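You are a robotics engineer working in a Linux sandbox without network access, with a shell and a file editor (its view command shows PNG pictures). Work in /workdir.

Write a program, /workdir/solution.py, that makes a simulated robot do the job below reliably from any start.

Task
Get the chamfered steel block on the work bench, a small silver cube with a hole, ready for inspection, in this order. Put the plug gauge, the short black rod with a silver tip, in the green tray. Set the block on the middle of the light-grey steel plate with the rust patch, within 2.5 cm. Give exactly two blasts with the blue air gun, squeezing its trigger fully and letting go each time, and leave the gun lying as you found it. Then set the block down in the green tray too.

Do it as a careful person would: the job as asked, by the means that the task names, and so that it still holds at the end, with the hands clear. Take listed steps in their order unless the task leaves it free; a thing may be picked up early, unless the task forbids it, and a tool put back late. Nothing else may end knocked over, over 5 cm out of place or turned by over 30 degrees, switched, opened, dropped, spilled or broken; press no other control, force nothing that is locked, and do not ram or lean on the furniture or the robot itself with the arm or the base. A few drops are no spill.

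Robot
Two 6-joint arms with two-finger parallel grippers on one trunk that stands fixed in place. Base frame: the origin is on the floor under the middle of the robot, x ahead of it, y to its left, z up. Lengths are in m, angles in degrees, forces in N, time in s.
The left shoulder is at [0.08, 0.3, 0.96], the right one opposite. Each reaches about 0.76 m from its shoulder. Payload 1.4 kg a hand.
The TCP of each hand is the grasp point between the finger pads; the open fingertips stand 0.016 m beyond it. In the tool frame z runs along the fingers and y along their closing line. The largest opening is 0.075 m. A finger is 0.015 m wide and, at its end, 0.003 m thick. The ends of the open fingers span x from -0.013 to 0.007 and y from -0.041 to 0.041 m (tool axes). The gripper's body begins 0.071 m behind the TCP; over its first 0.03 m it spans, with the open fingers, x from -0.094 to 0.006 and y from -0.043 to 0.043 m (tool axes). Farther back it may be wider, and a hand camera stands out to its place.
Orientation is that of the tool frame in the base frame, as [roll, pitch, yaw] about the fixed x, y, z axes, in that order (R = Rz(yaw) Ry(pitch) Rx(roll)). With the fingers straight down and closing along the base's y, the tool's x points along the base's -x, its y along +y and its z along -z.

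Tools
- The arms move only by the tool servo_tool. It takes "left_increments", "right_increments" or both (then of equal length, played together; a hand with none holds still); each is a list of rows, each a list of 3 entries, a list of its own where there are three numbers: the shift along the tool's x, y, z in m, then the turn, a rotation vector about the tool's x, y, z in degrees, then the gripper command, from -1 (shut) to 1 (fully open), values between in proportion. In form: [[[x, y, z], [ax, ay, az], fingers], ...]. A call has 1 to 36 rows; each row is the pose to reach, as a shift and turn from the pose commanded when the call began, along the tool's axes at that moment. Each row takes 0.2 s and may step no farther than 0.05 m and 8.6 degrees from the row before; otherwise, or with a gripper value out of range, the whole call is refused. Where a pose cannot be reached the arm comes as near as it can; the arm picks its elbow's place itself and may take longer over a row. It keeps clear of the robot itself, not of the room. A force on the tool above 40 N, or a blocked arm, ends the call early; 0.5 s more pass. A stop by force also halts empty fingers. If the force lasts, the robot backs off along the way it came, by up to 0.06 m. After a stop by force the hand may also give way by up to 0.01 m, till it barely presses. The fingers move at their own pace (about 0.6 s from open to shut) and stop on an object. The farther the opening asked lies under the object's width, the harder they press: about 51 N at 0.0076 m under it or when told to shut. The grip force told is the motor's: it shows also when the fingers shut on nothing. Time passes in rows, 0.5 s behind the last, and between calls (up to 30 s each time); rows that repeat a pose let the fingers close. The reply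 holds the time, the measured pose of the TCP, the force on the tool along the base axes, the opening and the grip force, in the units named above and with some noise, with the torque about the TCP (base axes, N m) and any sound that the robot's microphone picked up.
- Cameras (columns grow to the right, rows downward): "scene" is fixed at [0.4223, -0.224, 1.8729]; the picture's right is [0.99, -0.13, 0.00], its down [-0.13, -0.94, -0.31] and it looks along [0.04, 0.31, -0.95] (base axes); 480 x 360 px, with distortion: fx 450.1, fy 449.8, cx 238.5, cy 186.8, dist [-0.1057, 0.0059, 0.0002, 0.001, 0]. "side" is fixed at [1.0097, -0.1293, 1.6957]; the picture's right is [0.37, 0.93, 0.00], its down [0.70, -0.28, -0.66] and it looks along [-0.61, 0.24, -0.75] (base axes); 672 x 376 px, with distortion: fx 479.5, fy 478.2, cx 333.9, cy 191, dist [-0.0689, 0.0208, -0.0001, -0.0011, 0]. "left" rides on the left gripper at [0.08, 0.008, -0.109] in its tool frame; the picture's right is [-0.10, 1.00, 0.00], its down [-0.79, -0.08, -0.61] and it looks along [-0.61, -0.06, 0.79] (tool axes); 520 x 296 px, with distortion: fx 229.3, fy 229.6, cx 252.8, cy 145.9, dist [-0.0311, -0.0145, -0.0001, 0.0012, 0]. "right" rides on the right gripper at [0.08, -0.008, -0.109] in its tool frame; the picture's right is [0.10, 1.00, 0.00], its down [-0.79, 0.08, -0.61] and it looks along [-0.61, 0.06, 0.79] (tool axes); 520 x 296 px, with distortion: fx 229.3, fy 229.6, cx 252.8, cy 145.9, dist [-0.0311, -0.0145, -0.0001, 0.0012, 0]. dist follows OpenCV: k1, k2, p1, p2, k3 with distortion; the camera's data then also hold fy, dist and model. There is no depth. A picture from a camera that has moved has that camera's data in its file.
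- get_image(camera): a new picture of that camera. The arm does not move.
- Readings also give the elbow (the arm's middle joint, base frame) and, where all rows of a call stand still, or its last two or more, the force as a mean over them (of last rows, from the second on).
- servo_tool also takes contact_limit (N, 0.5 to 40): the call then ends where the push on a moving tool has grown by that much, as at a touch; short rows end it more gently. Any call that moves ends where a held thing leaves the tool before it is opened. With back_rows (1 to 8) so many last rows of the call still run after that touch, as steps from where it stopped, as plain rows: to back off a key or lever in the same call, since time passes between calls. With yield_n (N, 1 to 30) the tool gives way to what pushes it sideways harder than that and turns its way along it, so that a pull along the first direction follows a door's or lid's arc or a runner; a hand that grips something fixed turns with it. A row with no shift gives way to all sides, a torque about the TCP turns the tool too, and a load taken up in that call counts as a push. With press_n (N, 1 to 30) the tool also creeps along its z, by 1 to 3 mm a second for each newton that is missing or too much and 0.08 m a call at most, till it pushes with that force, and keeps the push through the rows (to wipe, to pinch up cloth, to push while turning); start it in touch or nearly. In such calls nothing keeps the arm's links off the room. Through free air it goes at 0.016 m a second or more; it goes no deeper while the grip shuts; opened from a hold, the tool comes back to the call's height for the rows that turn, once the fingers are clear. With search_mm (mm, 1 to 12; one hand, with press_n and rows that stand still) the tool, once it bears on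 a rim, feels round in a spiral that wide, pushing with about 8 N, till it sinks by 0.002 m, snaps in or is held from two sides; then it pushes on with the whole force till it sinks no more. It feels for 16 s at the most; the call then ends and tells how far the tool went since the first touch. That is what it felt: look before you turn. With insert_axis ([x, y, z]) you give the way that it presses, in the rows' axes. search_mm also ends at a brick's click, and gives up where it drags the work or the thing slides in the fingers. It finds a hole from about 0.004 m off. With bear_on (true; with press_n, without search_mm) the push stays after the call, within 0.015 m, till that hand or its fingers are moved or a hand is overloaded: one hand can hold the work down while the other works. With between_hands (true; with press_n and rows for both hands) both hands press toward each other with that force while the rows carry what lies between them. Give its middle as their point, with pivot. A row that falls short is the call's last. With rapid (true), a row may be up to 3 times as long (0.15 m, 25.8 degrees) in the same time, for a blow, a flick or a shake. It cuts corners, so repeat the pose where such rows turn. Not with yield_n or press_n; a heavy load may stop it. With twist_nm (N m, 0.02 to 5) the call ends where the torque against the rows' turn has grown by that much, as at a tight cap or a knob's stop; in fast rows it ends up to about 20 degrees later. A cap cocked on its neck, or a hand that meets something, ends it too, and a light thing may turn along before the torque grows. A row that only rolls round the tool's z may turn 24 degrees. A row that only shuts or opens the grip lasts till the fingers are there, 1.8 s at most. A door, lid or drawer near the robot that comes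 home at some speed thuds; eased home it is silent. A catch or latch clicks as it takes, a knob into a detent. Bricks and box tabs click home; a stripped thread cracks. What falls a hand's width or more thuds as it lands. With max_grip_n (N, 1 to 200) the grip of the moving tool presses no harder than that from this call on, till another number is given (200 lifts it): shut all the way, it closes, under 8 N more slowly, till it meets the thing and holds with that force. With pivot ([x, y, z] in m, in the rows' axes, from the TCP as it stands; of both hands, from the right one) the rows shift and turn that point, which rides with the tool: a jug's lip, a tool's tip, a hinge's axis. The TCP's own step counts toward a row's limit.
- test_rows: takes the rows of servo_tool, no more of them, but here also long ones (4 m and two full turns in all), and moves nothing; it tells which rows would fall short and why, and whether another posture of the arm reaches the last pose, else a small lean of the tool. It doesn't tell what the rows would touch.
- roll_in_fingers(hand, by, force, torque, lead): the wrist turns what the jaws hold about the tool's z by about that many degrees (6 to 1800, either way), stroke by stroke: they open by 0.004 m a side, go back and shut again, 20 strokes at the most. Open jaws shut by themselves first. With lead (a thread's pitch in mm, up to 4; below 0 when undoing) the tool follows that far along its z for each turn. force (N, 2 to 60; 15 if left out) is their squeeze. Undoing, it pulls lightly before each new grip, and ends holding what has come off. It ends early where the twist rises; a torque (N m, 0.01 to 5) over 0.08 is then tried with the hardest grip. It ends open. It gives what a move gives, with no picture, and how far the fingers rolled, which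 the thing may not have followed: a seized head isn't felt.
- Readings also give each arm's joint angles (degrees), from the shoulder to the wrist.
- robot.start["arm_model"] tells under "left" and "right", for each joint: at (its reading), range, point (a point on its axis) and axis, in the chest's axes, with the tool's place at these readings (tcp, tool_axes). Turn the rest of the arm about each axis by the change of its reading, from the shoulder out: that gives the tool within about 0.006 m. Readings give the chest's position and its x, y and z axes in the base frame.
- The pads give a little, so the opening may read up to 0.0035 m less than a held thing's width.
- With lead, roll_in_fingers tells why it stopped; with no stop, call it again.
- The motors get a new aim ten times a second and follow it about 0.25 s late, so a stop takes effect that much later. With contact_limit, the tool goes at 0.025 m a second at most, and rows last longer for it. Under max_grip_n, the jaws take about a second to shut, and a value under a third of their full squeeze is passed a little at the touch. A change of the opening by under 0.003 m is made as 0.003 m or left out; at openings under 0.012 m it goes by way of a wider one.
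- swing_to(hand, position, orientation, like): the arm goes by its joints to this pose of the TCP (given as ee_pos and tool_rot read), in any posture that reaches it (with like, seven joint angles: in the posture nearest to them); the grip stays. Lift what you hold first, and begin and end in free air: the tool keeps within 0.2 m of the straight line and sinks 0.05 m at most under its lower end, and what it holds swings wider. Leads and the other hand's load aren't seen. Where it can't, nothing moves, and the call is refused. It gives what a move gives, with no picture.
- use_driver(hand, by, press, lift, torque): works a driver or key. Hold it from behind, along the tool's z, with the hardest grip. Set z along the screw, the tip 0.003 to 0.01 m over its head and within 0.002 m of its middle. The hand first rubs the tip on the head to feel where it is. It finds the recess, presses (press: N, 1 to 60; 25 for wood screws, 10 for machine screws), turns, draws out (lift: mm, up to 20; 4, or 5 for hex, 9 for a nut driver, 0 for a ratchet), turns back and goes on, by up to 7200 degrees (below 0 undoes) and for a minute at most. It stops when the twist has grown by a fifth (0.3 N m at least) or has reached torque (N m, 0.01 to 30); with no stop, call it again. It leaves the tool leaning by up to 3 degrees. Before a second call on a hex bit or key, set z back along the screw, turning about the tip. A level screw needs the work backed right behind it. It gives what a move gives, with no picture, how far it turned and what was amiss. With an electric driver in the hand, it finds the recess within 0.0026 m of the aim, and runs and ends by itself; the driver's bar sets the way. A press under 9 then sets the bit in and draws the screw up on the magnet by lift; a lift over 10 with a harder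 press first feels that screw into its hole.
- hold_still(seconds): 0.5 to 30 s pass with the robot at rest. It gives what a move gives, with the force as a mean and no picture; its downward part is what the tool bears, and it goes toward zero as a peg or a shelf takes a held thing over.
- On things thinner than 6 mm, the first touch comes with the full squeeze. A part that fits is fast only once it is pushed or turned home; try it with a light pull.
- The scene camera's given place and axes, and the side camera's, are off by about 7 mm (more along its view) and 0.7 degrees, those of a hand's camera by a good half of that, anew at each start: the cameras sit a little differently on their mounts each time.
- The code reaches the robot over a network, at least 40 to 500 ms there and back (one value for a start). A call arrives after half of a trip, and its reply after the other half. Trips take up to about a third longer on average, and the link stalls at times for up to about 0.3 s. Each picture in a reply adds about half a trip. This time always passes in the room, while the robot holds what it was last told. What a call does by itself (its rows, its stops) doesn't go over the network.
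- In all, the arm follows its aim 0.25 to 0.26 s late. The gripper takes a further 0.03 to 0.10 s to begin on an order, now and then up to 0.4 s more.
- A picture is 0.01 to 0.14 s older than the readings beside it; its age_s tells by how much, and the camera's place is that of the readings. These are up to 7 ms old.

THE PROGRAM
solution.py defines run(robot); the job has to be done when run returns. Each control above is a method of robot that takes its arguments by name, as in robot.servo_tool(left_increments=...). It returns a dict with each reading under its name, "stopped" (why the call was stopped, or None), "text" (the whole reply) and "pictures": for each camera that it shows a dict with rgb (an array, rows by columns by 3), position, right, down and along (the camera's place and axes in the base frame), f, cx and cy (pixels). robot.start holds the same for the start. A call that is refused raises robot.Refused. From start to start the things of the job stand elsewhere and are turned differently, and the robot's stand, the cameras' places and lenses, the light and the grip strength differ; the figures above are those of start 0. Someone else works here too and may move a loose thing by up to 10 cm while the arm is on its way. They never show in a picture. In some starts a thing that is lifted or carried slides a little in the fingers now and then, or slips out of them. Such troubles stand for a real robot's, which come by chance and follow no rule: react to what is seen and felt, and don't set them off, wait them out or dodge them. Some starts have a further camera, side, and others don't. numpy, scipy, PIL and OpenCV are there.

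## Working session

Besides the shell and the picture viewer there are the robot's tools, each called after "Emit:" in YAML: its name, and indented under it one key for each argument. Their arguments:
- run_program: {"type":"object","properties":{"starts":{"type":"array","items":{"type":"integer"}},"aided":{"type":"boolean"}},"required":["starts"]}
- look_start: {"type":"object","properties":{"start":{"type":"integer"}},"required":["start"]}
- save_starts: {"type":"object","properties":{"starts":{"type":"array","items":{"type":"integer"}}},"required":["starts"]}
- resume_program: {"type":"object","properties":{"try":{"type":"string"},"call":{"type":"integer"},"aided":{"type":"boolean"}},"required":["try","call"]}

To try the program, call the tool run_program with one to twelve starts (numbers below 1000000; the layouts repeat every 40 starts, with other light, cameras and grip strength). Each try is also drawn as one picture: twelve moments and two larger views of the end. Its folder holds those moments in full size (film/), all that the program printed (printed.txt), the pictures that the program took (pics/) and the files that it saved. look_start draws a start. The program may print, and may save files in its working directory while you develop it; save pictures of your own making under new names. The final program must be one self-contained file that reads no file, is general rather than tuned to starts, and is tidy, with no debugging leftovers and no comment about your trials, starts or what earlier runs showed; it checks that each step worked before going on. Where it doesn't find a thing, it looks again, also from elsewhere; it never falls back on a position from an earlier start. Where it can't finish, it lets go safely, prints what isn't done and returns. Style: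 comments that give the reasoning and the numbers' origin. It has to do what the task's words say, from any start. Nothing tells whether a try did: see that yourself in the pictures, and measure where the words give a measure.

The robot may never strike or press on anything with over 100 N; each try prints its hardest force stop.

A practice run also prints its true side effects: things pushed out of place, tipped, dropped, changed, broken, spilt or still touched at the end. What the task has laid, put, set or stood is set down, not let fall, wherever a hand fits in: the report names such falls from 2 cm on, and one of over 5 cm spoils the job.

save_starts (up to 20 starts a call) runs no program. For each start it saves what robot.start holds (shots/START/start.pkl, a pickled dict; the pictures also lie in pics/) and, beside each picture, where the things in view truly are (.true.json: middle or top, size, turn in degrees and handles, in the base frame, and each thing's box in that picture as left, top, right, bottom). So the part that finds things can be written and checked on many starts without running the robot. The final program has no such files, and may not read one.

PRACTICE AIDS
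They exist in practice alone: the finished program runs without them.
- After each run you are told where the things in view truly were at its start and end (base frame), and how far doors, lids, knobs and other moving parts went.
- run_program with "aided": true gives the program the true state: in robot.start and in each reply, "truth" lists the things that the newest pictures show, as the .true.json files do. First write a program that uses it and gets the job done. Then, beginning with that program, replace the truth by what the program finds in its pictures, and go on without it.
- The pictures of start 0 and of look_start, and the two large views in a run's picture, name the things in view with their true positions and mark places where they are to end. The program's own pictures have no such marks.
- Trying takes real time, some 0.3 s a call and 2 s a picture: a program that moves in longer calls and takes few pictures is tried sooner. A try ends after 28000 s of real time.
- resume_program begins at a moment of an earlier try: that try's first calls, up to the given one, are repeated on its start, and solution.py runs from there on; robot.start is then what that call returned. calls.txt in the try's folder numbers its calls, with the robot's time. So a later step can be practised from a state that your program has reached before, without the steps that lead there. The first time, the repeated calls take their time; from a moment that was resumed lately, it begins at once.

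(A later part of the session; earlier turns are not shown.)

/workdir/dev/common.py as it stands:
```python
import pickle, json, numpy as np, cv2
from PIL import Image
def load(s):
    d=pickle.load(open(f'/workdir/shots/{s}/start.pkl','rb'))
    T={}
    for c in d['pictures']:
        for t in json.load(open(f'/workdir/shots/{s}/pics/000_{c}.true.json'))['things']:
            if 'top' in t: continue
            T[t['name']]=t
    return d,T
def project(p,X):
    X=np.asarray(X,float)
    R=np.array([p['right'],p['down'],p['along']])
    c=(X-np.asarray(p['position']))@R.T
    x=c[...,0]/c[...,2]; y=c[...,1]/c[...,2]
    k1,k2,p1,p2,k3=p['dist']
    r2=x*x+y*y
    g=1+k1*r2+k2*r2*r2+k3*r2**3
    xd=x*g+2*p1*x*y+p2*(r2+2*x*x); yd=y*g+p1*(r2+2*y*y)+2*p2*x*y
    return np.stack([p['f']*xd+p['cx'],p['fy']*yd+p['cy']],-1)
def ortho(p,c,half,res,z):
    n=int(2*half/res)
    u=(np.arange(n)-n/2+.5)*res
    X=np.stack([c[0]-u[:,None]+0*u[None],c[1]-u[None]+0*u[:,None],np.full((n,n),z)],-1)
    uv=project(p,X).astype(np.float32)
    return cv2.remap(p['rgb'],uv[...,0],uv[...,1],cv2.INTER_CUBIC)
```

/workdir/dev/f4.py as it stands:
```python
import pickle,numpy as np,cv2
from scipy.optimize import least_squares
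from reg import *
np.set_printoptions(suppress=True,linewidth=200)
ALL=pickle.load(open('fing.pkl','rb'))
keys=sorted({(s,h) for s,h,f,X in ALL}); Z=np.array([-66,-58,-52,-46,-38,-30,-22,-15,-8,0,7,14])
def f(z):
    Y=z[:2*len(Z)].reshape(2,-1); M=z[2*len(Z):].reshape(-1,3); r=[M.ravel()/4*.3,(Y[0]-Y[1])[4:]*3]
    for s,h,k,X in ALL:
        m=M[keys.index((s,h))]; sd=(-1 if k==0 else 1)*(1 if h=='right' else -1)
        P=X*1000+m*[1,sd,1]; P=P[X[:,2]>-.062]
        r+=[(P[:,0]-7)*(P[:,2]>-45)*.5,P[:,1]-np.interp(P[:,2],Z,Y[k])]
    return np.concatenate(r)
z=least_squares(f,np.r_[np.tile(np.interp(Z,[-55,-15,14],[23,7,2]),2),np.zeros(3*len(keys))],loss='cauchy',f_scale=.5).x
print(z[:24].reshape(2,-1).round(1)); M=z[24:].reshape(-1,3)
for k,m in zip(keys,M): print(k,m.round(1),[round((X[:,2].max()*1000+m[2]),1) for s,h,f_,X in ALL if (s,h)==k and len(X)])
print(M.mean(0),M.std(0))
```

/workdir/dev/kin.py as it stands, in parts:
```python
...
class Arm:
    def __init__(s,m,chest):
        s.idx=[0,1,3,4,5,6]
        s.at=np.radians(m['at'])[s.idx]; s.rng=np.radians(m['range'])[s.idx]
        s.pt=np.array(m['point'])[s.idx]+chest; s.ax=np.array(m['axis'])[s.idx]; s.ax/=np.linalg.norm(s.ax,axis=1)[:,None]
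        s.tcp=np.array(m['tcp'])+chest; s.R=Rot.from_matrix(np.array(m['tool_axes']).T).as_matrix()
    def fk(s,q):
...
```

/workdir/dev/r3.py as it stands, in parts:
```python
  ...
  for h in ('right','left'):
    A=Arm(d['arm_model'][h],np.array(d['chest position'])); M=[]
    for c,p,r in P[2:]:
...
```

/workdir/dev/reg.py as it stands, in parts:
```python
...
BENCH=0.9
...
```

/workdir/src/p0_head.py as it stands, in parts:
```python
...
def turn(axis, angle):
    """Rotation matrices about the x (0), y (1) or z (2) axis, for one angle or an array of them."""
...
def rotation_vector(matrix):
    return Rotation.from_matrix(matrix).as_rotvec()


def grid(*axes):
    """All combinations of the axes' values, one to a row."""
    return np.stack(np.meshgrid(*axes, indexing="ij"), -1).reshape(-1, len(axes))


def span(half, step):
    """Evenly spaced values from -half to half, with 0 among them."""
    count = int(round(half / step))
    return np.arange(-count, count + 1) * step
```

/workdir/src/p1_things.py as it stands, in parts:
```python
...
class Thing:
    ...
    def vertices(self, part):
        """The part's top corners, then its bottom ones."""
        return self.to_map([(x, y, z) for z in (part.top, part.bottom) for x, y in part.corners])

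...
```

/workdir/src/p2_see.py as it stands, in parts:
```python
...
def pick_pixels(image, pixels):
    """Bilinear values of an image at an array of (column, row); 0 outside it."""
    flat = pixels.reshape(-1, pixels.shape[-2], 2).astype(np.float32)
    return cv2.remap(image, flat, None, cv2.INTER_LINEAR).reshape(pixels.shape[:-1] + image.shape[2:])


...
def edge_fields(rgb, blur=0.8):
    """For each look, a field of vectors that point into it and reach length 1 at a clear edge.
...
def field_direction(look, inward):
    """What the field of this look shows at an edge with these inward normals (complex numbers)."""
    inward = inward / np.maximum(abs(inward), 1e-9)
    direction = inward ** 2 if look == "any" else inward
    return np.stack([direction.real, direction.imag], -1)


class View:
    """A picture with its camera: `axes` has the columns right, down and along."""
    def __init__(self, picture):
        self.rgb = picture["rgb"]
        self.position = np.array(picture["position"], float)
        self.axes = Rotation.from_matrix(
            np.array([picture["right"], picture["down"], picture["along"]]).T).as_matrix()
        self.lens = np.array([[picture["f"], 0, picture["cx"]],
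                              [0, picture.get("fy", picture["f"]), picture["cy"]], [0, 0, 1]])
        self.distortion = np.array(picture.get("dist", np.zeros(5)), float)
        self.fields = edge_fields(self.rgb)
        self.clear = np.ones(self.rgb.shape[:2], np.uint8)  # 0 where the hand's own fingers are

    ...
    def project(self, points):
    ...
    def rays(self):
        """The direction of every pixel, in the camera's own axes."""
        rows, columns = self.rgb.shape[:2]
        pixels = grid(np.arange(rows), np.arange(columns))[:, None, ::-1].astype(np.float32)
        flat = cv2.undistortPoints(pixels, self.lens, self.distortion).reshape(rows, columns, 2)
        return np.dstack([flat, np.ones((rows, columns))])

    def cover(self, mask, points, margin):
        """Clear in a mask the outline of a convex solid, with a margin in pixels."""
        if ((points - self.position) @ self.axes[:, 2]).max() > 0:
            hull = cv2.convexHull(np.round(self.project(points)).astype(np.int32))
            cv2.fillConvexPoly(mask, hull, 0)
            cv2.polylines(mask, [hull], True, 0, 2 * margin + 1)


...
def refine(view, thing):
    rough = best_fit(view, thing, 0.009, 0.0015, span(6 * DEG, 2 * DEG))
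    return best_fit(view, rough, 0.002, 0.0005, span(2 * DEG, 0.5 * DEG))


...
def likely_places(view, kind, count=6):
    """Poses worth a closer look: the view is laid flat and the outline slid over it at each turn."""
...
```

```bash
cd /workdir; python3 - <<'E'
import pickle
L=pickle.load(open('runs/005_start29/log.pkl','rb'))
n=0
for r in L:
    if r.get('stopped') or 'short' in r.get('text',''):
        print(r['stopped'],'|',r['text'][:600].replace('\n',' ; ')); n+=1
        if n>2: break
for s in (0,12):
  L=pickle.load(open(f'runs/005_start{s}/log.pkl','rb'))
  print({r.get('stopped') for r in L})
p=L[0]['pictures']['scene']; print({k:v for k,v in p.items() if k!='rgb'})
E
head -c 2500 runs/005_start0/printed.txt; cat dev/f3.py
```

```text
None | t: 1.4 ; left_ee_pos: [0.3975, 0.3003, 0.8858] ; left_tool_rot: [-179.6, 0.2, -180.0] ; left_wrist_force: [-0.7, -0.6, -0.4] ; left_moment: [0.0, -0.03, 0.02] ; left_opening: 0.075 ; left_grip_force: 0.2 ; left_joint angles: [-0.2, 26.6, 0.0, 93.2, 59.9, 89.6, -0.2] ; left_elbow: [0.198, 0.301, 1.196] ; right_ee_pos: [0.3989, -0.2977, 1.0117] ; right_tool_rot: [179.7, 1.3, -179.4] ; right_wrist_force: [-4.4, 0.2, -2.9] ; right_moment: [0.02, -0.09, -0.01] ; right_opening: 0.075 ; right_grip_force: 0.1 ; right_joint angles: [0.3, 24.8, 0.0, 66.7, 87.1, 89.7, -0.3] ; right_elbow: [0.1909, -0.2991, 1.1999] ; right hand out of rea
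None | t: 4.3 ; left_ee_pos: [0.3957, 0.3007, 1.0078] ; left_tool_rot: [-179.6, -0.2, 180.0] ; left_wrist_force: [-5.8, 0.0, -4.0] ; left_moment: [0.02, -0.04, 0.0] ; left_opening: 0.075 ; left_grip_force: 0.0 ; left_joint angles: [-0.3, 25.4, 0.0, 67.0, 87.8, 89.6, -0.3] ; left_elbow: [0.193, 0.301, 1.198] ; left hand out of reach, approached as far as the arm can: row 4 (row 4: joint 4 at its end (1 is at the shoulder); short by 0.005 m and 0.0 degrees) ; right_ee_pos: [0.3301, -0.3985, 1.0445] ; right_tool_rot: [-179.9, 9.7, 160.2] ; right_wrist_force: [3.6, -0.2, 1.6] ; right_moment: [0.02, 0.05, 0.03] ; right_opening: 0.07
None | t: 7.7 ; left_ee_pos: [0.3314, 0.4005, 1.0434] ; left_tool_rot: [-180.0, 9.9, -159.9] ; left_wrist_force: [2.4, 1.0, 1.8] ; left_moment: [-0.01, 0.09, 0.06] ; left_opening: 0.075 ; left_grip_force: 0.0 ; left_joint angles: [-20.3, 6.0, 0.0, 82.7, 81.4, 90.0, -0.2] ; left_elbow: [0.1049, 0.3172, 1.2229] ; right_ee_pos: [0.4404, -0.3811, 1.0847] ; right_tool_rot: [179.6, 19.7, 167.0] ; right_wrist_force: [-8.3, 0.8, -8.2] ; right_moment: [-0.08, -0.22, 0.01] ; right_opening: 0.075 ; right_grip_force: 0.1 ; right_joint angles: [-12.1, 24.9, 0.0, 48.9, 86.5, 89.9, 0.8] ; right_elbow: [0.188, -0.328, 1.2002] ; right hand out of rea
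{None}
{None}
t 1.4 right cmd [ 0.3068 -0.302   1.0145] err [-0.0013  0.     -0.0036] [0.  0.5 0. ] F [-2.5, -0.3, -3.7] op 0.075 0.1 q [-0.3, 4.3, 0.0, 93.2, 82.8, 90.1, -0.2] None []
t 2.9 right cmd [ 0.33 -0.4   1.05] err [-0.0016  0.0002  0.0014] [-0.2 -0.   0.3] F [-0.9, 1.7, -1.9] op 0.075 0.0 q [-20.2, 5.6, 0.0, 81.3, 82.9, 90.1, -0.5] None []
t 4.4 left cmd [0.3033 0.2998 1.0202] err [-0.0002  0.0008 -0.0012] [-0.1  0.2  0.1] F [-2.2, -0.9, -2.6] op 0.075 0.0 q [-0.4, 4.3, 0.0, 91.4, 84.9, 89.5, -0.3] None []
t 5.9 left cmd [0.33 0.4  1.05] err [-0.0017  0.0004 -0.0002] [0.1 0.3 0.2] F [-5.1, -3.0, -5.2] op 0.075 0.0 q [-20.3, 6.0, 0.0, 81.3, 83.0, 90.2, -0.2] None []
t 7.9 right cmd [ 0.4736 -0.3729  1.1   ] err [-0.0556 -0.0114 -0.0176] [ 0.8  2.8 -3.9] F [-2.6, 0.5, -1.3] op 0.075 0.1 q [-13.4, 21.6, 0.0, 53.9, 87.4, 90.0, 0.6] None []
t 9.9 right cmd [ 0.5524 -0.2132  1.08  ] err [-0.0412 -0.0157 -0.0226] [ 0.9  2.3 -3.9] F [-5.4, -0.9, -5.0] op 0.075 0.0 q [8.7, 40.4, 0.0, 31.1, 85.7, 89.9, 2.8] None []
t 11.9 right cmd [ 0.493 -0.05   1.06 ] err [-0.0354 -0.0121 -0.0108] [ 1.2  2.5 -3.8] F [-8.6, -6.0, -5.8] op 0.075 0.0 q [30.3, 39.7, 0.0, 34.7, 82.3, 89.7, 4.7] None []
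t 14.0 right cmd [ 0.493 -0.05   1.06 ] err [-0.0289 -0.0087 -0.0149] [ 2.5  1.1 -0.5] F [0.8, 1.7, -0.7] op 0.075 0.1 q [31.8, 43.3, 0.0, 29.0, 86.0, 100.6, 30.9] None []
t 15.7 right cmd [ 0.5675 -0.0633  1.03  ] err [-0.0395 -0.0118 -0.0237] [ 0.9  3.  -1. ] F [6.6, 3.1, 3.1] op 0.075 0.2 q [25.2, 38.0, 0.0, 51.0, 58.3, 89.0, 2.1] None []
t 17.5 right cmd [ 0.5675 -0.0633  1.03  ] err [-0.0402 -0.0111 -0.0283] [ 0.6  3.4 -0.8] F [-6.2, -1.7, -3.6] op 0.075 0.0 q [21.4, 34.9, 0.0, 58.8, 52.3, 71.1, -20.9] None []
t 19.9 right cmd [ 0.6396 -0.1447  1.03  ] err [-0.0427 -0.0106 -0.0242] [1.2 2.8 0. ] F [3.6, 1.0, 1.5] op 0.075 0.0 q [14.5, 36.3, 0.0, 58.4, 42.6, 88.3, 1.0] None []
t 21.1 right cmd [ 0.6589 -0.1395  1.01  ] err [-0.0432 -0.0117 -0.0297] [ 1.2  3.3 -0.4] F [-0.1, 0.1, 0.8] op 0.075 0.1 q [14.5, 36.4, 0.0, 66.6, 29.8, 88.6, 1.4] None []
t 22.9 right cmd [ 0.5675 -0.0633  1.03  ] err [-0.0387 -0.0127 -0.015 ] [ 1.4  1.8 -0.8] F [0.0, -1.2, -0.2] op 0.075 0.1 q [25.0, 37.0, 0.0, 51.1, 57.9, 88.9, 1.8] None []
t 25.7 right cmd [ 0.6589 -0.1395  1.06  ] err [-0.0392 -0.0107 -0.0347] [0.9 3.6 0.2] F [3.3, 1.0, 1.3] op 0.075 0.0 q [10.3, 31.4, 0.0, 70.1, 26.7, 85.1, 48.5] None []
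t 28.3 right cmd [ 0.6782 -0.1344  1.03  ] err [-0.0399 -0.011  -0.031 ] [ 0.9  3.1 -0.4] F [4.3, 0.5, import pickle,numpy as np,cv2
from reg import *
from scipy.ndimage import map_coordinates, gaussian_filter1d
np.set_printoptions(suppress=True,linewidth=200)
ALL=[]
for s in (0,29,12,41,42,43,45,46):
  L=pickle.load(open(f'/workdir/runs/006_start{s}/log.pkl','rb'))
  for h in ('right','left'):
    P=[(r['pictures'][h],r['at']) for r in L if 'at' in r and h in r['pictures']]
    sg=1 if h=='right' else -1
    V=[]
    for p,at in P:
        v=View(p); tp=np.array(at[h+'_ee_pos']); tR=Rot.from_euler('xyz',at[h+'_tool_rot'],degrees=True).as_matrix()
        v.R=tR.T@v.R; v.pos=np.array([.08,-.008*sg,-.109]); v.op=at[h+'_opening']; V.append(v)
    if s==0: print(h,V[0].R.round(4).T.tolist())
    # epipolar planes: contain tool y; angle a in the x-z plane
    A=np.radians(np.arange(22,62,.5)); ty=np.arange(-1.1,1.1,.002)
    E=np.full((3,2,len(A)),np.nan)
    for k,v in enumerate(V):
        X=v.pos+np.stack([-np.sin(A)[:,None]+0*ty,ty+0*A[:,None],np.cos(A)[:,None]+0*ty],-1)
        g=v.sample(X,v.rgb.astype(np.float32).mean(2))[0]
        dark=np.percentile(g[50:][np.abs(ty)[None].repeat(len(A),0)[50:]<.7],12 if k else 8)
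        for i in range(len(A)):
            for j,sd in enumerate((-1,1)):
                # from nominal finger position outward
                d=.08/np.sin(A[i]); 
                row=g[i][::sd]; t=ty[::sd]*sd
                y0=(v.op/2+sg*.008*sd)/d
                w=(t>y0-.06)&(t<y0+.08+max(0,np.degrees(A[i])-30)*.012)
                dr=np.gradient(gaussian_filter1d(np.log(row+5),2))*w
                m=np.argmax(dr)
                if dr[m]>.05 and row[max(m-6,0)]<75:
                    dl=np.gradient(gaussian_filter1d(row,2)); m=m-4+np.argmax(dl[m-4:m+8])
                    E[k,j,i]=t[m]*sd
    for j,sd in enumerate((-1,1)):
        d=(V[0].op-V[2].op)/2*sd/(E[0,j]-E[2,j]); chk=np.abs((E[0,j]-E[1,j])*d*sd-(V[0].op-V[1].op)/2)<.001
        X=V[0].pos+np.stack([-np.sin(A)*d,E[2,j]*d,np.cos(A)*d],-1); X=X[chk&(d>.05)&(d<.2)]
        f=0 if sd*sg<0 else 1
        ALL.append((s,h,f,X*[1,sd,1]))

pickle.dump(ALL,open('fing.pkl','wb'))
im=np.full((700,1100,3),255,np.uint8); rng=np.random.default_rng(0)
def px(f,c,z,v): return (int(c*550+(z+80)*5),int(f*350+(45-v)*5))
for f in (0,1):
  for c in (0,1):
    for z in range(-80,30,10): cv2.line(im,px(f,c,z,-25),px(f,c,z,45),(0,0,0) if z==0 else (220,220,220))
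    for v in range(-20,45,10): cv2.line(im,px(f,c,-80,v),px(f,c,30,v),(0,0,0) if v==0 else (220,220,220))
for s,h,f,X in ALL:
    col=np.random.default_rng(s+len(h)*100).integers(0,220,3).tolist()
    for p in X*1000:
        for c in (0,1): cv2.circle(im,px(f,c,p[2],p[c]),2,col,-1)
cv2.imwrite('o.png',im)Traceback (most recent call last):
  File "<stdin>", line 11, in <module>
KeyError: 'scene'
```

```bash
cd /workdir; python3 - <<'E'
import pickle,re
S=set()
for s in (0,12,29):
  L=pickle.load(open(f'runs/005_start{s}/log.pkl','rb'))
  for r in L:
    S|=set(r)
    for l in r.get('text','').split('\n'):
        if 'short' in l: print(s,l[:230])
print(S)
p=[r for r in L if 'scene' in r['pictures']][0]['pictures']['scene']; print({k:v for k,v in p.items() if k!='rgb'})
E
```

```text
0 right hand out of reach, approached as far as the arm can: row 3 (row 3: joint 4 at its end (1 is at the shoulder); short by 0.021 m and 2.0 degrees)
0 right hand out of reach, approached as far as the arm can: row 5 (row 5: joint 4 at its end (1 is at the shoulder); short by 0.003 m and 3.0 degrees)
0 left hand out of reach, approached as far as the arm can: row 3 (row 3: joint 4 at its end (1 is at the shoulder); short by 0.02 m and 2.0 degrees)
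0 left hand out of reach, approached as far as the arm can: row 5 (row 5: joint 4 at its end (1 is at the shoulder); short by 0.002 m and 6.0 degrees)
12 right hand out of reach, approached as far as the arm can: row 4 (row 4: joint 4 at its end (1 is at the shoulder); short by 0.004 m and 0.0 degrees)
12 left hand out of reach, approached as far as the arm can: row 4 (row 4: joint 4 at its end (1 is at the shoulder); short by 0.005 m and 0.0 degrees)
12 right hand out of reach, approached as far as the arm can: row 4 (row 4: joint 4 at its end (1 is at the shoulder); short by 0.04 m and 3.0 degrees)
12 right hand out of reach, approached as far as the arm can: row 5 (row 5: joint 4 at its end (1 is at the shoulder); short by 0.013 m and 1.0 degrees)
12 right hand out of reach, approached as far as the arm can: row 5 (row 5: joint 4 at its end (1 is at the shoulder); short by 0.002 m and 3.0 degrees)
12 left hand out of reach, approached as far as the arm can: row 4 (row 4: joint 4 at its end (1 is at the shoulder); short by 0.04 m and 3.0 degrees)
12 left hand out of reach, approached as far as the arm can: row 5 (row 5: joint 4 at its end (1 is at the shoulder); short by 0.013 m and 1.0 degrees)
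12 left hand out of reach, approached as far as the arm can: row 5 (row 5: joint 4 at its end (1 is at the shoulder); short by 0.001 m and 3.0 degrees)
29 right hand out of reach, approached as far as the arm can: row 4 (row 4: joint 4 at its end (1 is at the shoulder); short by 0.004 m and 0.0 degrees)
29 left hand out of reach, approached as far as the arm can: row 4 (row 4: joint 4 at its end (1 is at the shoulder); short by 0.005 m and 0.0 degrees)
29 right hand out of reach, approached as far as the arm can: row 4 (row 4: joint 4 at its end (1 is at the shoulder); short by 0.041 m and 3.0 degrees)
29 right hand out of reach, approached as far as the arm can: row 4 (row 4: joint 4 at its end (1 is at the shoulder); short by 0.002 m and 3.0 degrees)
29 right hand out of reach, approached as far as the arm can: row 13 (row 13: the arm can't take that pose from this posture; short by 0.007 m and 5.0 degrees)
29 left hand out of reach, approached as far as the arm can: row 4 (row 4: joint 4 at its end (1 is at the shoulder); short by 0.039 m and 3.0 degrees)
29 left hand out of reach, approached as far as the arm can: row 5 (row 5: joint 4 at its end (1 is at the shoulder); short by 0.013 m and 1.0 degrees)
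29 left hand out of reach, approached as far as the arm can: row 5 (row 5: joint 4 at its end (1 is at the shoulder); short by 0.002 m and 3.0 degrees)
{'right_opening', 'right_grip_force', 'left hand out of reach, approached as far as the arm can', 'left_wrist_force', 'left_ee_pos', 'pictures', 'right hand out of reach, approached as far as the arm can', "right joints allow a turn about the tool's z of", 't', 'chest position', 'right_joint angles', 'right_moment', 'text', 'left_elbow', 'at', 'left_moment', 'chest axes', 'right_ee_pos', 'taken', 'left_tool_rot', 'left_opening', 'left_joint angles', 'right_elbow', 'left_grip_force', "left joints allow a turn about the tool's z of", 'right_wrist_force', 'right_tool_rot', 'stopped'}
{'position': array([ 0.549 , -0.2132,  1.8999]), 'right': array([ 0.9807, -0.1957,  0.    ]), 'down': array([-0.1862, -0.933 , -0.3079]), 'along': array([ 0.0602,  0.3019, -0.9514]), 'f': 450.1, 'cx': 238.5, 'cy': 186.8, 'fy': 449.8, 'dist': array([-0.1057,  0.0059,  0.0002,  0.001 ,  0.    ]), 'model': 'radial', 'age_s': 0.042}
```

```bash
cd /workdir; cat > src/p3_arm.py <<'E'
# ---------------------------------------------------------------------------------------------
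# The arm's geometry
# ---------------------------------------------------------------------------------------------

@dataclass
class Pose:
    """A place with its axes as columns, or an array of many."""
    at: np.ndarray
    axes: np.ndarray

    def __getitem__(self, index):
        return Pose(self.at[index], self.axes[index])

    def to_map(self, points):
        return self.at[..., None, :] + np.asarray(points, float) @ np.swapaxes(self.axes, -1, -2)

    def shifted(self, shift):
        return Pose(self.at + shift, self.axes)

    def backed(self, distance):
        """Drawn back along the fingers."""
        return self.shifted(-distance * self.axes[..., 2])

    def towards(self, other, share):
        turned = Rotation.from_rotvec(share * rotation_vector(other.axes @ self.axes.T)).as_matrix()
        return Pose(self.at + share * (other.at - self.at), turned @ self.axes)

    def angle_to(self, other):
        return float(np.linalg.norm(rotation_vector(other.axes @ self.axes.T)))


def tool_axes(heading, tilt, roll=0.0):
    """Fingers tilted from straight down towards a heading; without roll they close level."""
    return turn(2, heading) @ turn(1, np.pi - np.asarray(tilt)) @ turn(2, roll)


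class Linkage:
    """Closed-form kinematics, with the sizes taken from the robot's arm model.

    A turntable carries three links in an upright plane, and then a wrist that yaws and rolls.
    The six joints are counted so that all are 0 with the arm stretched straight up.
    """

    def __init__(self, start, side):
        model = start["arm_model"][side]
        points = np.array(model["point"]) + start["chest position"]
        turntable, shoulder, _, elbow, pitch, on_yaw_axis, on_roll_axis = points
        roll_axis = np.array(model["axis"][6])
        wrist = on_roll_axis + roll_axis * (roll_axis @ (on_yaw_axis - on_roll_axis))
        links = np.diff([shoulder, elbow, pitch, wrist], axis=0)
        self.lengths = np.linalg.norm(links, axis=1)
        self.base = np.array([*turntable[:2], shoulder[2]])
        self.shoulder_offset = np.linalg.norm(shoulder - self.base)
        self.tool = np.array(model["tool_axes"]) @ (np.array(model["tcp"]) + start["chest position"] - wrist)
        # The forearm is cranked, so the elbow is straight at a reading above zero.
        crank = model["at"][3] * DEG - np.arccos(links[0] @ links[1] / (self.lengths[0] * self.lengths[1]))
        ranges = np.delete(np.array(model["range"]), 2, axis=0) * DEG
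        self.ranges = ranges + np.array([0, 0, -crank, crank, -np.pi / 2, 0])[:, None]

    def forward(self, joints):
        leans = np.cumsum(joints[1:4])
        table = turn(2, joints[0])
        wrist = self.base + table @ [self.shoulder_offset + self.lengths @ np.sin(leans), 0,
                                     self.lengths @ np.cos(leans)]
        axes = table @ turn(1, leans[-1]) @ turn(0, joints[4]) @ turn(2, joints[5])
        return Pose(wrist + axes @ self.tool, axes)

    def inverse(self, pose, least_bend=0.0):
        """The joints, and how much reach is to spare with the elbow bent by `least_bend`.

        A pose beyond that reach is drawn in level, keeping its height and its axes.
        """
        wrist = pose.at - pose.axes @ self.tool - self.base
        heading = np.arctan2(wrist[..., 1], wrist[..., 0])
        local = turn(2, -heading) @ pose.axes
        lean = np.arctan2(local[..., 0, 2], local[..., 2, 2]) % (2 * np.pi)
        yaw = -np.arcsin(local[..., 1, 2])
        roll = np.arctan2(local[..., 1, 0], local[..., 1, 1])
        upper, fore, short = self.lengths
        out = np.hypot(wrist[..., 0], wrist[..., 1]) - self.shoulder_offset - short * np.sin(lean)
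        up = wrist[..., 2] - short * np.cos(lean)
        longest = upper ** 2 + fore ** 2 + 2 * upper * fore * np.cos(least_bend)
        spare = np.sqrt(np.maximum(longest - up ** 2, 0)) - out
        out = out + np.minimum(spare, 0)
        bend = np.arccos(np.clip((out ** 2 + up ** 2 - upper ** 2 - fore ** 2) / (2 * upper * fore), -1, 1))
        shoulder = np.arctan2(out, up) - np.arctan2(fore * np.sin(bend), upper + fore * np.cos(bend))
        return np.stack([heading, shoulder, bend, lean - shoulder - bend, yaw, roll], -1), spare

    def reachable(self, pose):
        """The nearest pose that the arm's controller takes without complaint."""
        joints, _ = self.inverse(pose, least_bend=10 * DEG)
        return self.forward(np.clip(joints, self.ranges[:, 0] + DEG, self.ranges[:, 1] - DEG))


# The gripper in its tool frame. A finger's back lies this far behind its pad, from root to tip.
OPEN = 0.075
FINGER_Z = np.array([-66, -52, -46, -38, -30, -22, -15, -8, 0, 7, 14]) * MM
FINGER_BACK = np.array([23, 23, 20.2, 16.8, 13.5, 10.1, 7.1, 5.3, 4.0, 2.7, 1.5]) * MM
FINGER_FRONT = 0.007  # x of the face that is turned to the hand camera
FINGER_END = 0.016


def finger_corners(opening, side):
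    """Points whose hull is one finger; it widens away from the camera towards its root."""
    return np.array([(x, side * (opening / 2 + y), z)
                     for z, back, far in [(FINGER_END, 0.002, -0.008), (-0.052, 0.023, -0.04), (-0.071, 0.023, -0.05)]
                     for x in (FINGER_FRONT, far) for y in (0, back)])


E
cat > src/p4_hand.py <<'E'
# ---------------------------------------------------------------------------------------------
# A hand that knows where it is
# ---------------------------------------------------------------------------------------------

def grain(grey, usable, fine):
    """The fine pattern of a picture with light and shade taken out, at even contrast."""
    usable = usable.astype(np.float32)

    def blurred(image, width):
        return (cv2.GaussianBlur(image * usable, (0, 0), width)
                / np.maximum(cv2.GaussianBlur(usable, (0, 0), width), 1e-3))

    pattern = blurred(grey, fine) - blurred(grey, 7)
    return pattern / np.sqrt(blurred(pattern ** 2, 10) + 1e-4) * usable


def match_grain(view, rays, scene, things, reach, half):
    """Spots of the bench top, the pixels at which a hand's view shows them, and how surely.

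    The scene picture is redrawn as the hand should see it. Patches of that, `half` pixels to
    each side, are then sought in the real view up to `reach` pixels away.
    """
    directions = rays @ view.axes.T
    lengths = (BENCH - view.position[2]) / np.minimum(directions[..., 2], -1e-3)
    ground = view.position + directions * lengths[..., None]
    in_scene = scene.project(ground)
    bare, bare_in_scene = view.clear.copy(), scene.clear.copy()
    for thing in things:
        solid = np.vstack([thing.vertices(part) for part in thing.kind.parts])
        view.cover(bare, solid, 3)
        scene.cover(bare_in_scene, solid, 3)
    usable = (lengths < 0.8) & (bare > 0) & (pick_pixels(bare_in_scene, in_scene) > 0)
    seen = cv2.copyMakeBorder(grain(view.grey, usable, 1.5), *[reach] * 4, cv2.BORDER_CONSTANT)
    drawn = grain(pick_pixels(scene.grey, in_scene), usable, 1.0)
    rows, columns = usable.shape
    matches = []
    for row, column in grid(np.arange(half, rows - half, 10), np.arange(half, columns - half, 10)):
        patch = np.s_[row - half:row + half + 1, column - half:column + half + 1]
        if not usable[row, column] or usable[patch].mean() < 0.8:
            continue
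        area = seen[row - half:row + half + 1 + 2 * reach, column - half:column + half + 1 + 2 * reach]
        likeness = cv2.matchTemplate(area, drawn[patch], cv2.TM_CCOEFF_NORMED)
        _, best, _, (i, j) = cv2.minMaxLoc(likeness)
        if best > 0.4 and 0 < i < 2 * reach and 0 < j < 2 * reach:
            # A parabola through the peak and its neighbours gives fractions of a pixel.
            before, after = likeness[[j, j - 1], [i - 1, i]], likeness[[j, j + 1], [i + 1, i]]
            fraction = (before - after) / (2 * (before - 2 * best + after) - 1e-9)
            matches.append([*ground[row, column], *(fraction + [column + i - reach, row + j - reach]), best])
    matches = np.reshape(matches, (-1, 6))
    return matches[:, :3], matches[:, 3:5], matches[:, 5]


class Hand:
    """One arm with its gripper and camera. It is given poses in the map's frame.

    The readings' error is kept as six joint offsets and a shift of the map, in a Kalman filter
    that each picture of the hand camera updates.
    """

    # At first: joints good to 2.5 degrees, and the map to the scene camera's 7 mm and 0.7 degrees
    # at 1 m. From one picture to the next, posture and load change the error by a tenth of that.
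    FIRST_DOUBT = np.array([2.5 * DEG] * 6 + [0.014] * 3)
    DRIFT = FIRST_DOUBT / 10
    MOUNT_SHIFTS = grid(*[span(0.010, 0.001)] * 3)

    def __init__(self, robot, side):
        self.robot, self.side = robot, side
        self.linkage = Linkage(robot.start, side)
        self.errors = np.zeros(9)
        self.doubt = np.diag(self.FIRST_DOUBT ** 2)
        self.fingers = 1.0
        self.take(robot.start)
        self.aim = self.read
        camera = View(robot.start["pictures"][side])
        self.rays = camera.rays()
        self.mount = Pose(self.read.axes.T @ (camera.position - self.read.at), self.read.axes.T @ camera.axes)
        self.mount_votes = np.zeros(len(self.MOUNT_SHIFTS))
        self.mount_shift = np.zeros(3)

    # Readings

    def take(self, reply):
        self.read = Pose(np.array(reply[f"{self.side}_ee_pos"], float),
                         Rotation.from_euler("xyz", reply[f"{self.side}_tool_rot"], degrees=True).as_matrix())
        self.opening = reply[f"{self.side}_opening"]
        self.reply = reply

    def in_map(self, read, errors):
        return self.linkage.forward(self.linkage.inverse(read)[0] + errors[:6]).shifted(errors[6:])

    def as_read(self, pose):
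        joints, _ = self.linkage.inverse(pose.shifted(-self.errors[6:]))
        return self.linkage.forward(joints - self.errors[:6])

    @property
    def pose(self):
        return self.in_map(self.read, self.errors)

    # Looking

    def look(self, scene, things):
        """Take a picture and learn from it. Returns the view, placed in the map, and whether
        the bench was recognised in it."""
        self.take(self.robot.hold_still(seconds=0.6))
        return self.learn(View(self.robot.get_image(camera=self.side)["pictures"][self.side]), scene, things)

    def learn(self, view, scene, things):
        axes = view.axes @ self.mount.axes.T
        read = Pose(view.position - axes @ self.mount.at, axes)
        if self.opening > OPEN - 0.003:
            self.find_fingers(view.placed(self.mount.at, self.mount.axes))
        on_tool = view.placed(self.mount.at + self.mount_shift, self.mount.axes)
        for side in (-1, 1):
            on_tool.cover(view.clear, finger_corners(self.opening, side), 3)
        on_tool.cover(view.clear, grid([0.006, -0.094], [-0.043, 0.043], [-0.1, -0.06]), 3)

        def placed(errors):
            pose = self.in_map(read, errors)
            return view.placed(pose.to_map([on_tool.position])[0], pose.axes @ on_tool.axes)

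        known = self.find_self(placed, scene, things)
        return placed(self.errors), known

    def find_fingers(self, view):
        """The camera sits some millimetres off its given place; the open fingers' backs show it."""
        z = np.linspace(-0.058, 0.014, 37)
        for side in (-1, 1):
            back = side * (self.opening / 2 + np.interp(z, FINGER_Z, FINGER_BACK))
            points = np.column_stack([np.full_like(z, FINGER_FRONT), back, z])
            along = np.gradient(view.project(points) @ [1, 1j])
            direction = field_direction("dark", -side * 1j * along)
            field = pick_pixels(view.fields["dark"], view.project(points - self.MOUNT_SHIFTS[:, None]))
            self.mount_votes += (field * direction).sum(-1).mean(-1)
        self.mount_shift = self.MOUNT_SHIFTS[self.mount_votes.argmax()]

    def find_self(self, placed, scene, things):
        """Fit the errors to ever closer matches of the bench's grain."""
        prior = np.linalg.inv(self.doubt + np.diag(self.DRIFT ** 2))
        errors = self.errors
        # 36 pixels cover 6 degrees and a centimetre. Once the errors are known, a third will do.
        lost = np.allclose(errors, 0)
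        for reach, half, spread in [(36 if lost else 14, 20, 3.0), (8, 16, 1.0), (4, 14, 0.7), (3, 14, 0.7)]:
            spots, pixels, likeness = match_grain(placed(errors), self.rays, scene, things, reach, half)
            if len(spots) < 10:
                return False
            miss = pixels - placed(errors).project(spots)
            if reach > 8:  # a wide search gives many false matches: start from the largest flock
                apart = np.linalg.norm(miss - miss[:, None], axis=2)
                miss = miss - miss[(apart < 5).sum(1).argmax()]
            for _ in range(8):
                expected = placed(errors).project(spots)
                slope = np.stack([placed(errors + step).project(spots) - expected
                                  for step in 1e-5 * np.eye(9)], -1) / 1e-5
                # Patches overlap and share their faults, so each counts as good to 2 pixels only.
                weight = (likeness / 2) ** 2 / (1 + (miss ** 2).sum(1) / spread ** 2)
                information = prior + np.einsum("n,nij,nik->jk", weight, slope, slope)
                pull = np.einsum("n,nij,ni->j", weight, slope, pixels - expected) + prior @ (self.errors - errors)
                errors = errors + np.linalg.solve(information, pull)
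                miss = pixels - placed(errors).project(spots)
        self.count = (np.linalg.norm(miss, axis=1) < 1.5).sum()
        # Chance alone brings up to about 40 patches into line.
        if self.count < 50:
            return False
        self.errors, self.doubt = errors, np.linalg.inv(information)
        return True

    # Moving

    def drive(self, aims, fingers=None, **options):
        """Send one row for each commanded pose. Returns why the call was stopped, if it was."""
        self.fingers = self.fingers if fingers is None else fingers
        rows = [[(self.aim.axes.T @ (aim.at - self.aim.at)).tolist(),
                 (rotation_vector(self.aim.axes.T @ aim.axes) / DEG).tolist(), self.fingers] for aim in aims]
        reply = self.robot.servo_tool(**{f"{self.side}_increments": rows}, **options)
        self.take(reply)
        # After a stop or a row that fell short the robot goes on from where it got to.
        cut_short = reply["stopped"] or "out of reach" in reply["text"]
        self.aim = self.read if cut_short else aims[-1]
        return reply["stopped"]

    def move(self, *poses, speed=0.15, **options):
        """Go through these poses on straight lines.

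        The soft arm rests some way off its command. That lead is kept up, so that it is the
        hand which arrives at the pose, not the command.
        """
        lead_at, lead_axes = self.aim.at - self.read.at, self.aim.axes @ self.read.axes.T
        aims, last = [self.aim], self.pose
        for pose in poses:
            # Rows of 0.2 s, turning by 6 degrees at the most.
            count = int(max(np.linalg.norm(pose.at - last.at) / (0.2 * speed), last.angle_to(pose) / (6 * DEG))) + 1
            for share in np.arange(1, count + 1) / count:
                read = self.as_read(last.towards(pose, share))
                aim = self.linkage.reachable(Pose(read.at + lead_at, lead_axes @ read.axes))
                pieces = int(max(np.linalg.norm(aim.at - aims[-1].at) / 0.045, aim.angle_to(aims[-1]) / (8 * DEG))) + 1
                aims += [aims[-1].towards(aim, piece / pieces) for piece in range(1, pieces + 1)]
            last = pose
        for first in range(1, len(aims), 36):
            stopped = self.drive(aims[first:first + 36], **options)
            if stopped:
                return stopped
        return None

    def settle(self, pose, within=0.002, tries=3):
        """Take up what friction has left over."""
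        for _ in range(tries):
            if np.linalg.norm(self.pose.at - pose.at) < within and self.pose.angle_to(pose) < DEG:
                break
            self.move(pose, speed=0.05)

    def set_fingers(self, opening, **options):
        return self.drive([self.aim], fingers=2 * opening / OPEN - 1, **options)


E
python3 - <<'E'
import re
p='/workdir/src/p2_see.py'; s=open(p).read()
s=s.replace("        self.fields = edge_fields(self.rgb)\n","        self.grey = np.log(self.rgb.astype(np.float32).mean(2) + 10)\n        self.fields = edge_fields(self.rgb)\n")
open(p,'w').write(s)
E
cat > dev/src.py <<'E'
import glob
def source(upto='p9'):
    return ''.join(open(f).read() for f in sorted(glob.glob('/workdir/src/p*.py')) if f.split('/')[-1][:2]<=upto)
E
cat > dev/t_reg.py <<'E'
import sys,time,pickle
from src import source
exec(source('p4'))
from common import load
np.set_printoptions(suppress=True,linewidth=200)
class Rb: pass
for s in map(int,sys.argv[1:]):
    d,T=load(s); rb=Rb(); rb.start=d
    L=pickle.load(open(f'/workdir/runs/005_start{s}/log.pkl','rb'))
    P=[(c,p,r) for r in L for c,p in r['pictures'].items()]
    scene=View(P[0][1])
    things=[max([refine(scene,c) for c in likely_places(scene,k)],key=lambda t:t.score) for k in (BLOCK,PLATE,TRAY,GUN)]
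    for side in ('right','left'):
        h=Hand(rb,side)
        if s==0: print(h.linkage.lengths,h.linkage.tool,h.linkage.base,h.linkage.shoulder_offset,(h.linkage.ranges/DEG).round(1).tolist(),h.mount.at)
        for c,p,r in P[2:]:
            if c!=side: continue
            h.take(r['at']); t0=time.time(); before=h.pose; v0=h.mount_votes.copy(); h.count=0
            v,ok=h.learn(View(p),scene,things)
            v1=h.mount_votes-v0
            print(s,side,ok,h.count,'tilt %.0f z %.3f'%(np.degrees(np.arccos(-h.pose.axes[2,2])),h.pose.at[2]),'chg',((h.pose.at-before.at)*1000).round(1),round(h.pose.angle_to(before)/DEG,2),'mount',h.mount_shift*1000,h.MOUNT_SHIFTS[v1.argmax()]*1000,v1.max().round(2),round(time.time()-t0,1))
        print((h.errors[:6]/DEG).round(1),(h.errors[6:]*1000).round(1))
E
cd dev; python3 t_reg.py 0 29; python3 f4.py | tail -18
```

```text
[0.26400754 0.25225039 0.07393339] [ 0.04397339 -0.0000625   0.16631492] [ 0.0598 -0.3     0.96  ] 0.020000249998437514 [[-148.0, 173.0], [-88.0, 118.0], [-11.8, 161.2], [-74.2, 101.8], [-88.0, 88.0], [-118.0, 118.0]] [ 0.07961357 -0.00863092 -0.10940346]
0 right True 142 tilt 15 z 1.091 chg [-31.8  -9.2   9. ] 4.13 mount [-3.  6.  3.] [-3.  6.  3.] 1.1 0.5
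0 right True 156 tilt 21 z 1.057 chg [ 12.1   7.6 -10.3] 0.4 mount [ 7. -3. -6.] [ 7. -3. -7.] 1.59 0.5
0 right True 188 tilt 21 z 1.049 chg [ 0.  -1.   0.8] 0.55 mount [ 7. -3. -7.] [ 6. -2. -4.] 1.78 0.8
0 right True 165 tilt 21 z 1.044 chg [ 0.6  1.2 -0.5] 0.31 mount [ 7. -3. -7.] [ 7. -2. -7.] 1.81 0.6
0 right True 197 tilt 30 z 1.003 chg [ 1.4  3.3 -0.4] 0.43 mount [ 7. -3. -7.] [ 6. -2. -4.] 1.87 0.6
0 right True 167 tilt 37 z 1.000 chg [ 0.2 -3.1  0.9] 0.3 mount [ 6. -2. -3.] [ 6. -2. -3.] 1.91 0.7
0 right True 209 tilt 40 z 1.003 chg [-0.5  3.2  1.7] 0.52 mount [ 6. -2. -3.] [ 6. -2. -3.] 1.96 0.7
0 right True 198 tilt 45 z 0.976 chg [ 1.   0.1 -0.9] 0.14 mount [ 6. -2. -3.] [ 6. -2. -3.] 1.96 0.7
0 right True 197 tilt 32 z 1.015 chg [-0.4 -4.1  2.1] 0.48 mount [ 6. -2. -3.] [ 6. -2. -4.] 1.91 0.6
0 right True 198 tilt 50 z 1.020 chg [-0.5  5.7 -2. ] 0.39 mount [ 6. -2. -3.] [ 6. -1. -5.] 1.81 0.7
0 right True 311 tilt 50 z 0.993 chg [ 1.8 -0.3  0.3] 0.29 mount [ 6. -2. -3.] [ 5. -1. -2.] 0.84 0.8
0 right True 340 tilt 66 z 0.965 chg [ 3.4 -2.4 -2.3] 0.29 mount [ 7. -2. -6.] [ 8. -1. -9.] 0.82 0.8
0 right True 247 tilt 49 z 1.012 chg [-0.2 -0.5 -0.9] 0.21 mount [ 7. -2. -6.] [ 6. -2. -3.] 1.97 0.6
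0 right True 409 tilt 49 z 0.986 chg [1.2 0.4 1.4] 0.08 mount [ 7. -2. -6.] [ 3. -5. -6.] 1.1 0.9
0 right True 152 tilt 26 z 1.076 chg [-1.5  0.7  1.9] 0.45 mount [ 7. -2. -6.] [ 6. -2. -4.] 1.9 0.5
[-1.  -0.1 -0.2  2.7 -2.2 -4.6] [-8.1  2.7  1.7]
[0.26404661 0.25222252 0.07399514] [0.04403305 0.00002473 0.16634443] [0.0598 0.3    0.96  ] 0.019999999999999997 [[-148.0, 173.0], [-88.0, 118.0], [-11.7, 161.3], [-74.3, 101.7], [-88.0, 88.0], [-118.0, 118.0]] [ 0.08027591  0.00763338 -0.10983715]
0 left True 181 tilt 21 z 1.090 chg [-14.9  11.8   8.8] 4.61 mount [-3. -2.  2.] [-3. -2.  2.] 1.74 0.6
0 left True 162 tilt 27 z 1.073 chg [ -0.4 -10.    7. ] 2.18 mount [-3. -2.  4.] [-3. -2.  4.] 1.65 0.7
0 left True 128 tilt 28 z 1.056 chg [ -6.9   0.1 -10.7] 1.84 mount [-3. -2.  4.] [-3. -2.  3.] 1.87 0.5
0 left True 118 tilt 26 z 1.054 chg [-2.   0.1 -2.1] 0.45 mount [-3. -2.  4.] [-2. -2.  1.] 1.53 0.5
0 left True 128 tilt 37 z 1.016 chg [ 1.  -1.2 -0.9] 0.31 mount [-3. -2.  4.] [-3. -2.  4.] 1.93 0.5
0 left True 119 tilt 43 z 1.016 chg [ 2.9 -1.   1.8] 0.47 mount [-3. -2.  4.] [-3. -2.  3.] 1.84 0.5
0 left True 168 tilt 47 z 1.020 chg [-1.4 -0.8 -0.7] 0.16 mount [-3. -2.  4.] [-3. -2.  4.] 1.68 0.6
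0 left True 150 tilt 52 z 1.002 chg [ 0.4  0.  -0.6] 0.04 mount [-3. -2.  4.] [-3. -1.  3.] 1.72 0.5
0 left True 151 tilt 38 z 1.019 chg [0.9 1.9 0.8] 0.18 mount [-3. -2.  4.] [-3. -2.  3.] 1.88 0.5
0 left True 111 tilt 56 z 1.042 chg [-0.6 -3.1  0.1] 0.39 mount [-3. -2.  4.] [-3. -2.  4.] 1.88 0.4
0 left True 167 tilt 57 z 1.020 chg [ 1.   1.6 -0.2] 0.21 mount [-3. -2.  3.] [-2.  0. -3.] 0.84 0.5
0 left True 322 tilt 72 z 0.999 chg [-0.6  1.6 -2.7] 0.62 mount [-3. -1.  3.] [-2.  0. -4.] 1.19 0.7
0 left True 211 tilt 56 z 1.038 chg [ 0.5 -0.3 -0.3] 0.45 mount [-3. -1.  3.] [-3. -2.  4.] 1.77 0.6
0 left True 144 tilt 56 z 1.009 chg [-0.8 -1.3 -0.5] 0.38 mount [-3. -2.  3.] [-3. -2.  2.] 1.6 0.4
0 left False 0 tilt 30 z 1.077 chg [0. 0. 0.] 0.0 mount [-3. -2.  3.] [-3. -2.  4.] 1.54 0.5
[-0.6 -0.9  0.9 -4.1  0.8 -0.7] [-28.8  10.1  -0.9]
29 right True 94 tilt 17 z 1.085 chg [-7.9  3.1  0.6] 2.56 mount [3. 3. 5.] [3. 3. 5.] 1.31 0.5
29 right False 0 tilt 28 z 1.070 chg [0. 0. 0.] 0.0 mount [3. 3. 5.] [3. 3. 5.] 1.49 0.2
29 right True 154 tilt 22 z 1.046 chg [ 5.9 -5.5  0.1] 0.46 mount [3. 3. 5.] [4. 3. 2.] 1.84 1.0
29 right True 111 tilt 27 z 1.046 chg [ 1.9  0.3 -2.2] 0.18 mount [3. 3. 5.] [2. 4. 6.] 1.72 0.7
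29 right True 157 tilt 32 z 1.010 chg [-1.2 -0.3 -0.2] 0.19 mount [3. 3. 5.] [3. 3. 5.] 1.85 0.7
29 right True 154 tilt 37 z 0.999 chg [ 1.4 -2.  -1.1] 0.24 mount [3. 3. 5.] [3. 3. 5.] 1.83 0.9
29 right True 197 tilt 41 z 1.001 chg [-1.8  2.6 -0.2] 0.22 mount [3. 3. 5.] [3. 3. 5.] 1.92 0.5
29 right True 203 tilt 45 z 0.972 chg [ 0.4 -1.1 -1.1] 0.15 mount [3. 3. 5.] [3. 3. 5.] 1.94 0.6
29 right True 157 tilt 32 z 1.008 chg [ 1.3 -1.1  2.2] 0.32 mount [3. 3. 5.] [3. 3. 5.] 1.82 0.8
29 right True 218 tilt 50 z 1.021 chg [-0.4  3.5 -0.7] 0.29 mount [3. 3. 5.] [2. 4. 6.] 1.82 0.6
29 right True 418 tilt 51 z 0.990 chg [ 2.2 -0.7  1.3] 0.54 mount [3. 3. 5.] [3. 4. 4.] 1.09 0.9
29 right True 353 tilt 69 z 0.986 chg [ 0.7 -4.4 -1.5] 0.63 mount [3. 4. 4.] [ 5.  4. -1.] 1.16 0.9
29 right True 182 tilt 50 z 1.014 chg [-2.4  0.6 -5.4] 0.79 mount [3. 4. 4.] [3. 3. 5.] 1.95 0.6
29 right True 274 tilt 49 z 0.987 chg [ 3.3 -2.4  2.7] 0.45 mount [3. 4. 4.] [4. 4. 2.] 1.26 0.7
29 right True 176 tilt 28 z 1.047 chg [ -7.8   2.8 -15.7] 2.46 mount [3. 4. 4.] [3. 3. 4.] 1.7 0.8
[-1.1  1.9 -1.2  4.8 -0.1 -2.5] [ 0.8  9.  -5.7]
29 left True 88 tilt 19 z 1.088 chg [5.7 4.3 6.3] 1.97 mount [-1. -7.  1.] [-1. -7.  1.] 1.88 0.6
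29 left True 151 tilt 25 z 1.066 chg [-1.8 -3.2 -3.6] 0.36 mount [-1. -7.  1.] [-1. -7.  1.] 1.37 0.6
29 left True 62 tilt 26 z 1.054 chg [-0.   0.7 -0.2] 0.19 mount [-1. -7.  1.] [-1. -7.  1.] 1.78 0.7
29 left True 79 tilt 25 z 1.048 chg [ 0.5  0.6 -1.2] 0.14 mount [-1. -7.  1.] [-1. -7.  1.] 1.54 0.7
29 left False 47 tilt 34 z 1.008 chg [0. 0. 0.] 0.0 mount [-1. -7.  1.] [-2. -7.  4.] 1.85 0.6
29 left True 64 tilt 39 z 1.004 chg [-2.3 -0.9 -0.9] 0.18 mount [-1. -7.  1.] [-1. -7.  2.] 1.77 0.6
29 left False 45 tilt 44 z 1.011 chg [0. 0. 0.] 0.0 mount [-1. -7.  1.] [-1. -7.  2.] 1.58 0.4
29 left False 0 tilt 50 z 0.993 chg [0. 0. 0.] 0.0 mount [-1. -7.  1.] [-1. -7.  2.] 1.76 0.1
29 left True 56 tilt 35 z 1.015 chg [-0.4 -0.3  0.7] 0.1 mount [-1. -7.  1.] [-1. -7.  1.] 1.89 0.5
29 left True 71 tilt 54 z 1.035 chg [-0.4 -2.8 -0.4] 0.45 mount [-1. -7.  1.] [-1. -7.  2.] 1.84 0.5
29 left True 93 tilt 55 z 1.014 chg [0.6 0.7 0.2] 0.17 mount [-1. -7.  1.] [ 0. -6. -4.] 0.95 0.4
29 left True 147 tilt 70 z 0.987 chg [ 0.2 -1.7 -1. ] 0.53 mount [-1. -7.  1.] [-7. -2.  6.] 1.05 0.5
29 left True 88 tilt 53 z 1.026 chg [-0.4  3.5 -0.4] 0.52 mount [-1. -7.  1.] [-1. -7.  2.] 1.74 0.5
29 left True 98 tilt 53 z 0.996 chg [ 1.2 -1.9 -3.4] 0.44 mount [-1. -7.  1.] [-1. -7.  0.] 1.46 0.5
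29 left True 110 tilt 30 z 1.080 chg [0.4 3.3 3.8] 0.76 mount [-1. -7.  1.] [-2. -7.  4.] 1.48 0.7
[-1.   0.3 -1.  -0.6 -0.4  1. ] [-0.5  8.7 -1. ]
 [22.7 23.4 22.8 20.  16.8 13.5 10.1  7.1  5.4  4.   2.8  1.6]]
(0, 'left') [-3.7 -2.2  4.3] [np.float64(11.5), np.float64(12.4)]
(0, 'right') [ 5.1 -2.3 -4.1] [np.float64(13.1), np.float64(12.1)]
(12, 'left') [ 3.6 -1.7 -6.4] [np.float64(12.4), np.float64(12.4)]
(12, 'right') [-3.5  0.6 -0.8] [np.float64(-21.7), np.float64(13.1)]
(29, 'left') [-2.2 -6.5  2.9] [np.float64(13.0), np.float64(11.3)]
(29, 'right') [4.1 4.5 3.5] [np.float64(1.7), np.float64(11.2)]
(41, 'left') [ 0.8  1.7 -0.8] [np.float64(12.9), np.float64(12.9)]
(41, 'right') [-6.4  1.4  0.9] [np.float64(-21.6), np.float64(11.6)]
(42, 'left') [-3.   3.   3.6] [np.float64(12.5), np.float64(11.9)]
(42, 'right') [-0.8  5.4  1.9] [np.float64(-22.2), np.float64(12.9)]
(43, 'left') [-2.2 -0.4  1.4] [np.float64(13.9), np.float64(12.1)]
(43, 'right') [-3.   1.3  3.6] [np.float64(10.3), np.float64(11.9)]
(45, 'left') [-1.1  2.2  2.4] [np.float64(13.4), np.float64(11.0)]
(45, 'right') [ 0.6  1.9 -2.5] [np.float64(-20.9), np.float64(11.2)]
(46, 'left') [0.1 0.4 3.6] [np.float64(11.5), np.float64(13.0)]
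(46, 'right') [ 1.3  0.3 -5.1] [np.float64(9.2), np.float64(12.1)]
[-0.64073362  0.60381362  0.52606278] [3.03403321 2.78512644 3.3262484 ]
```

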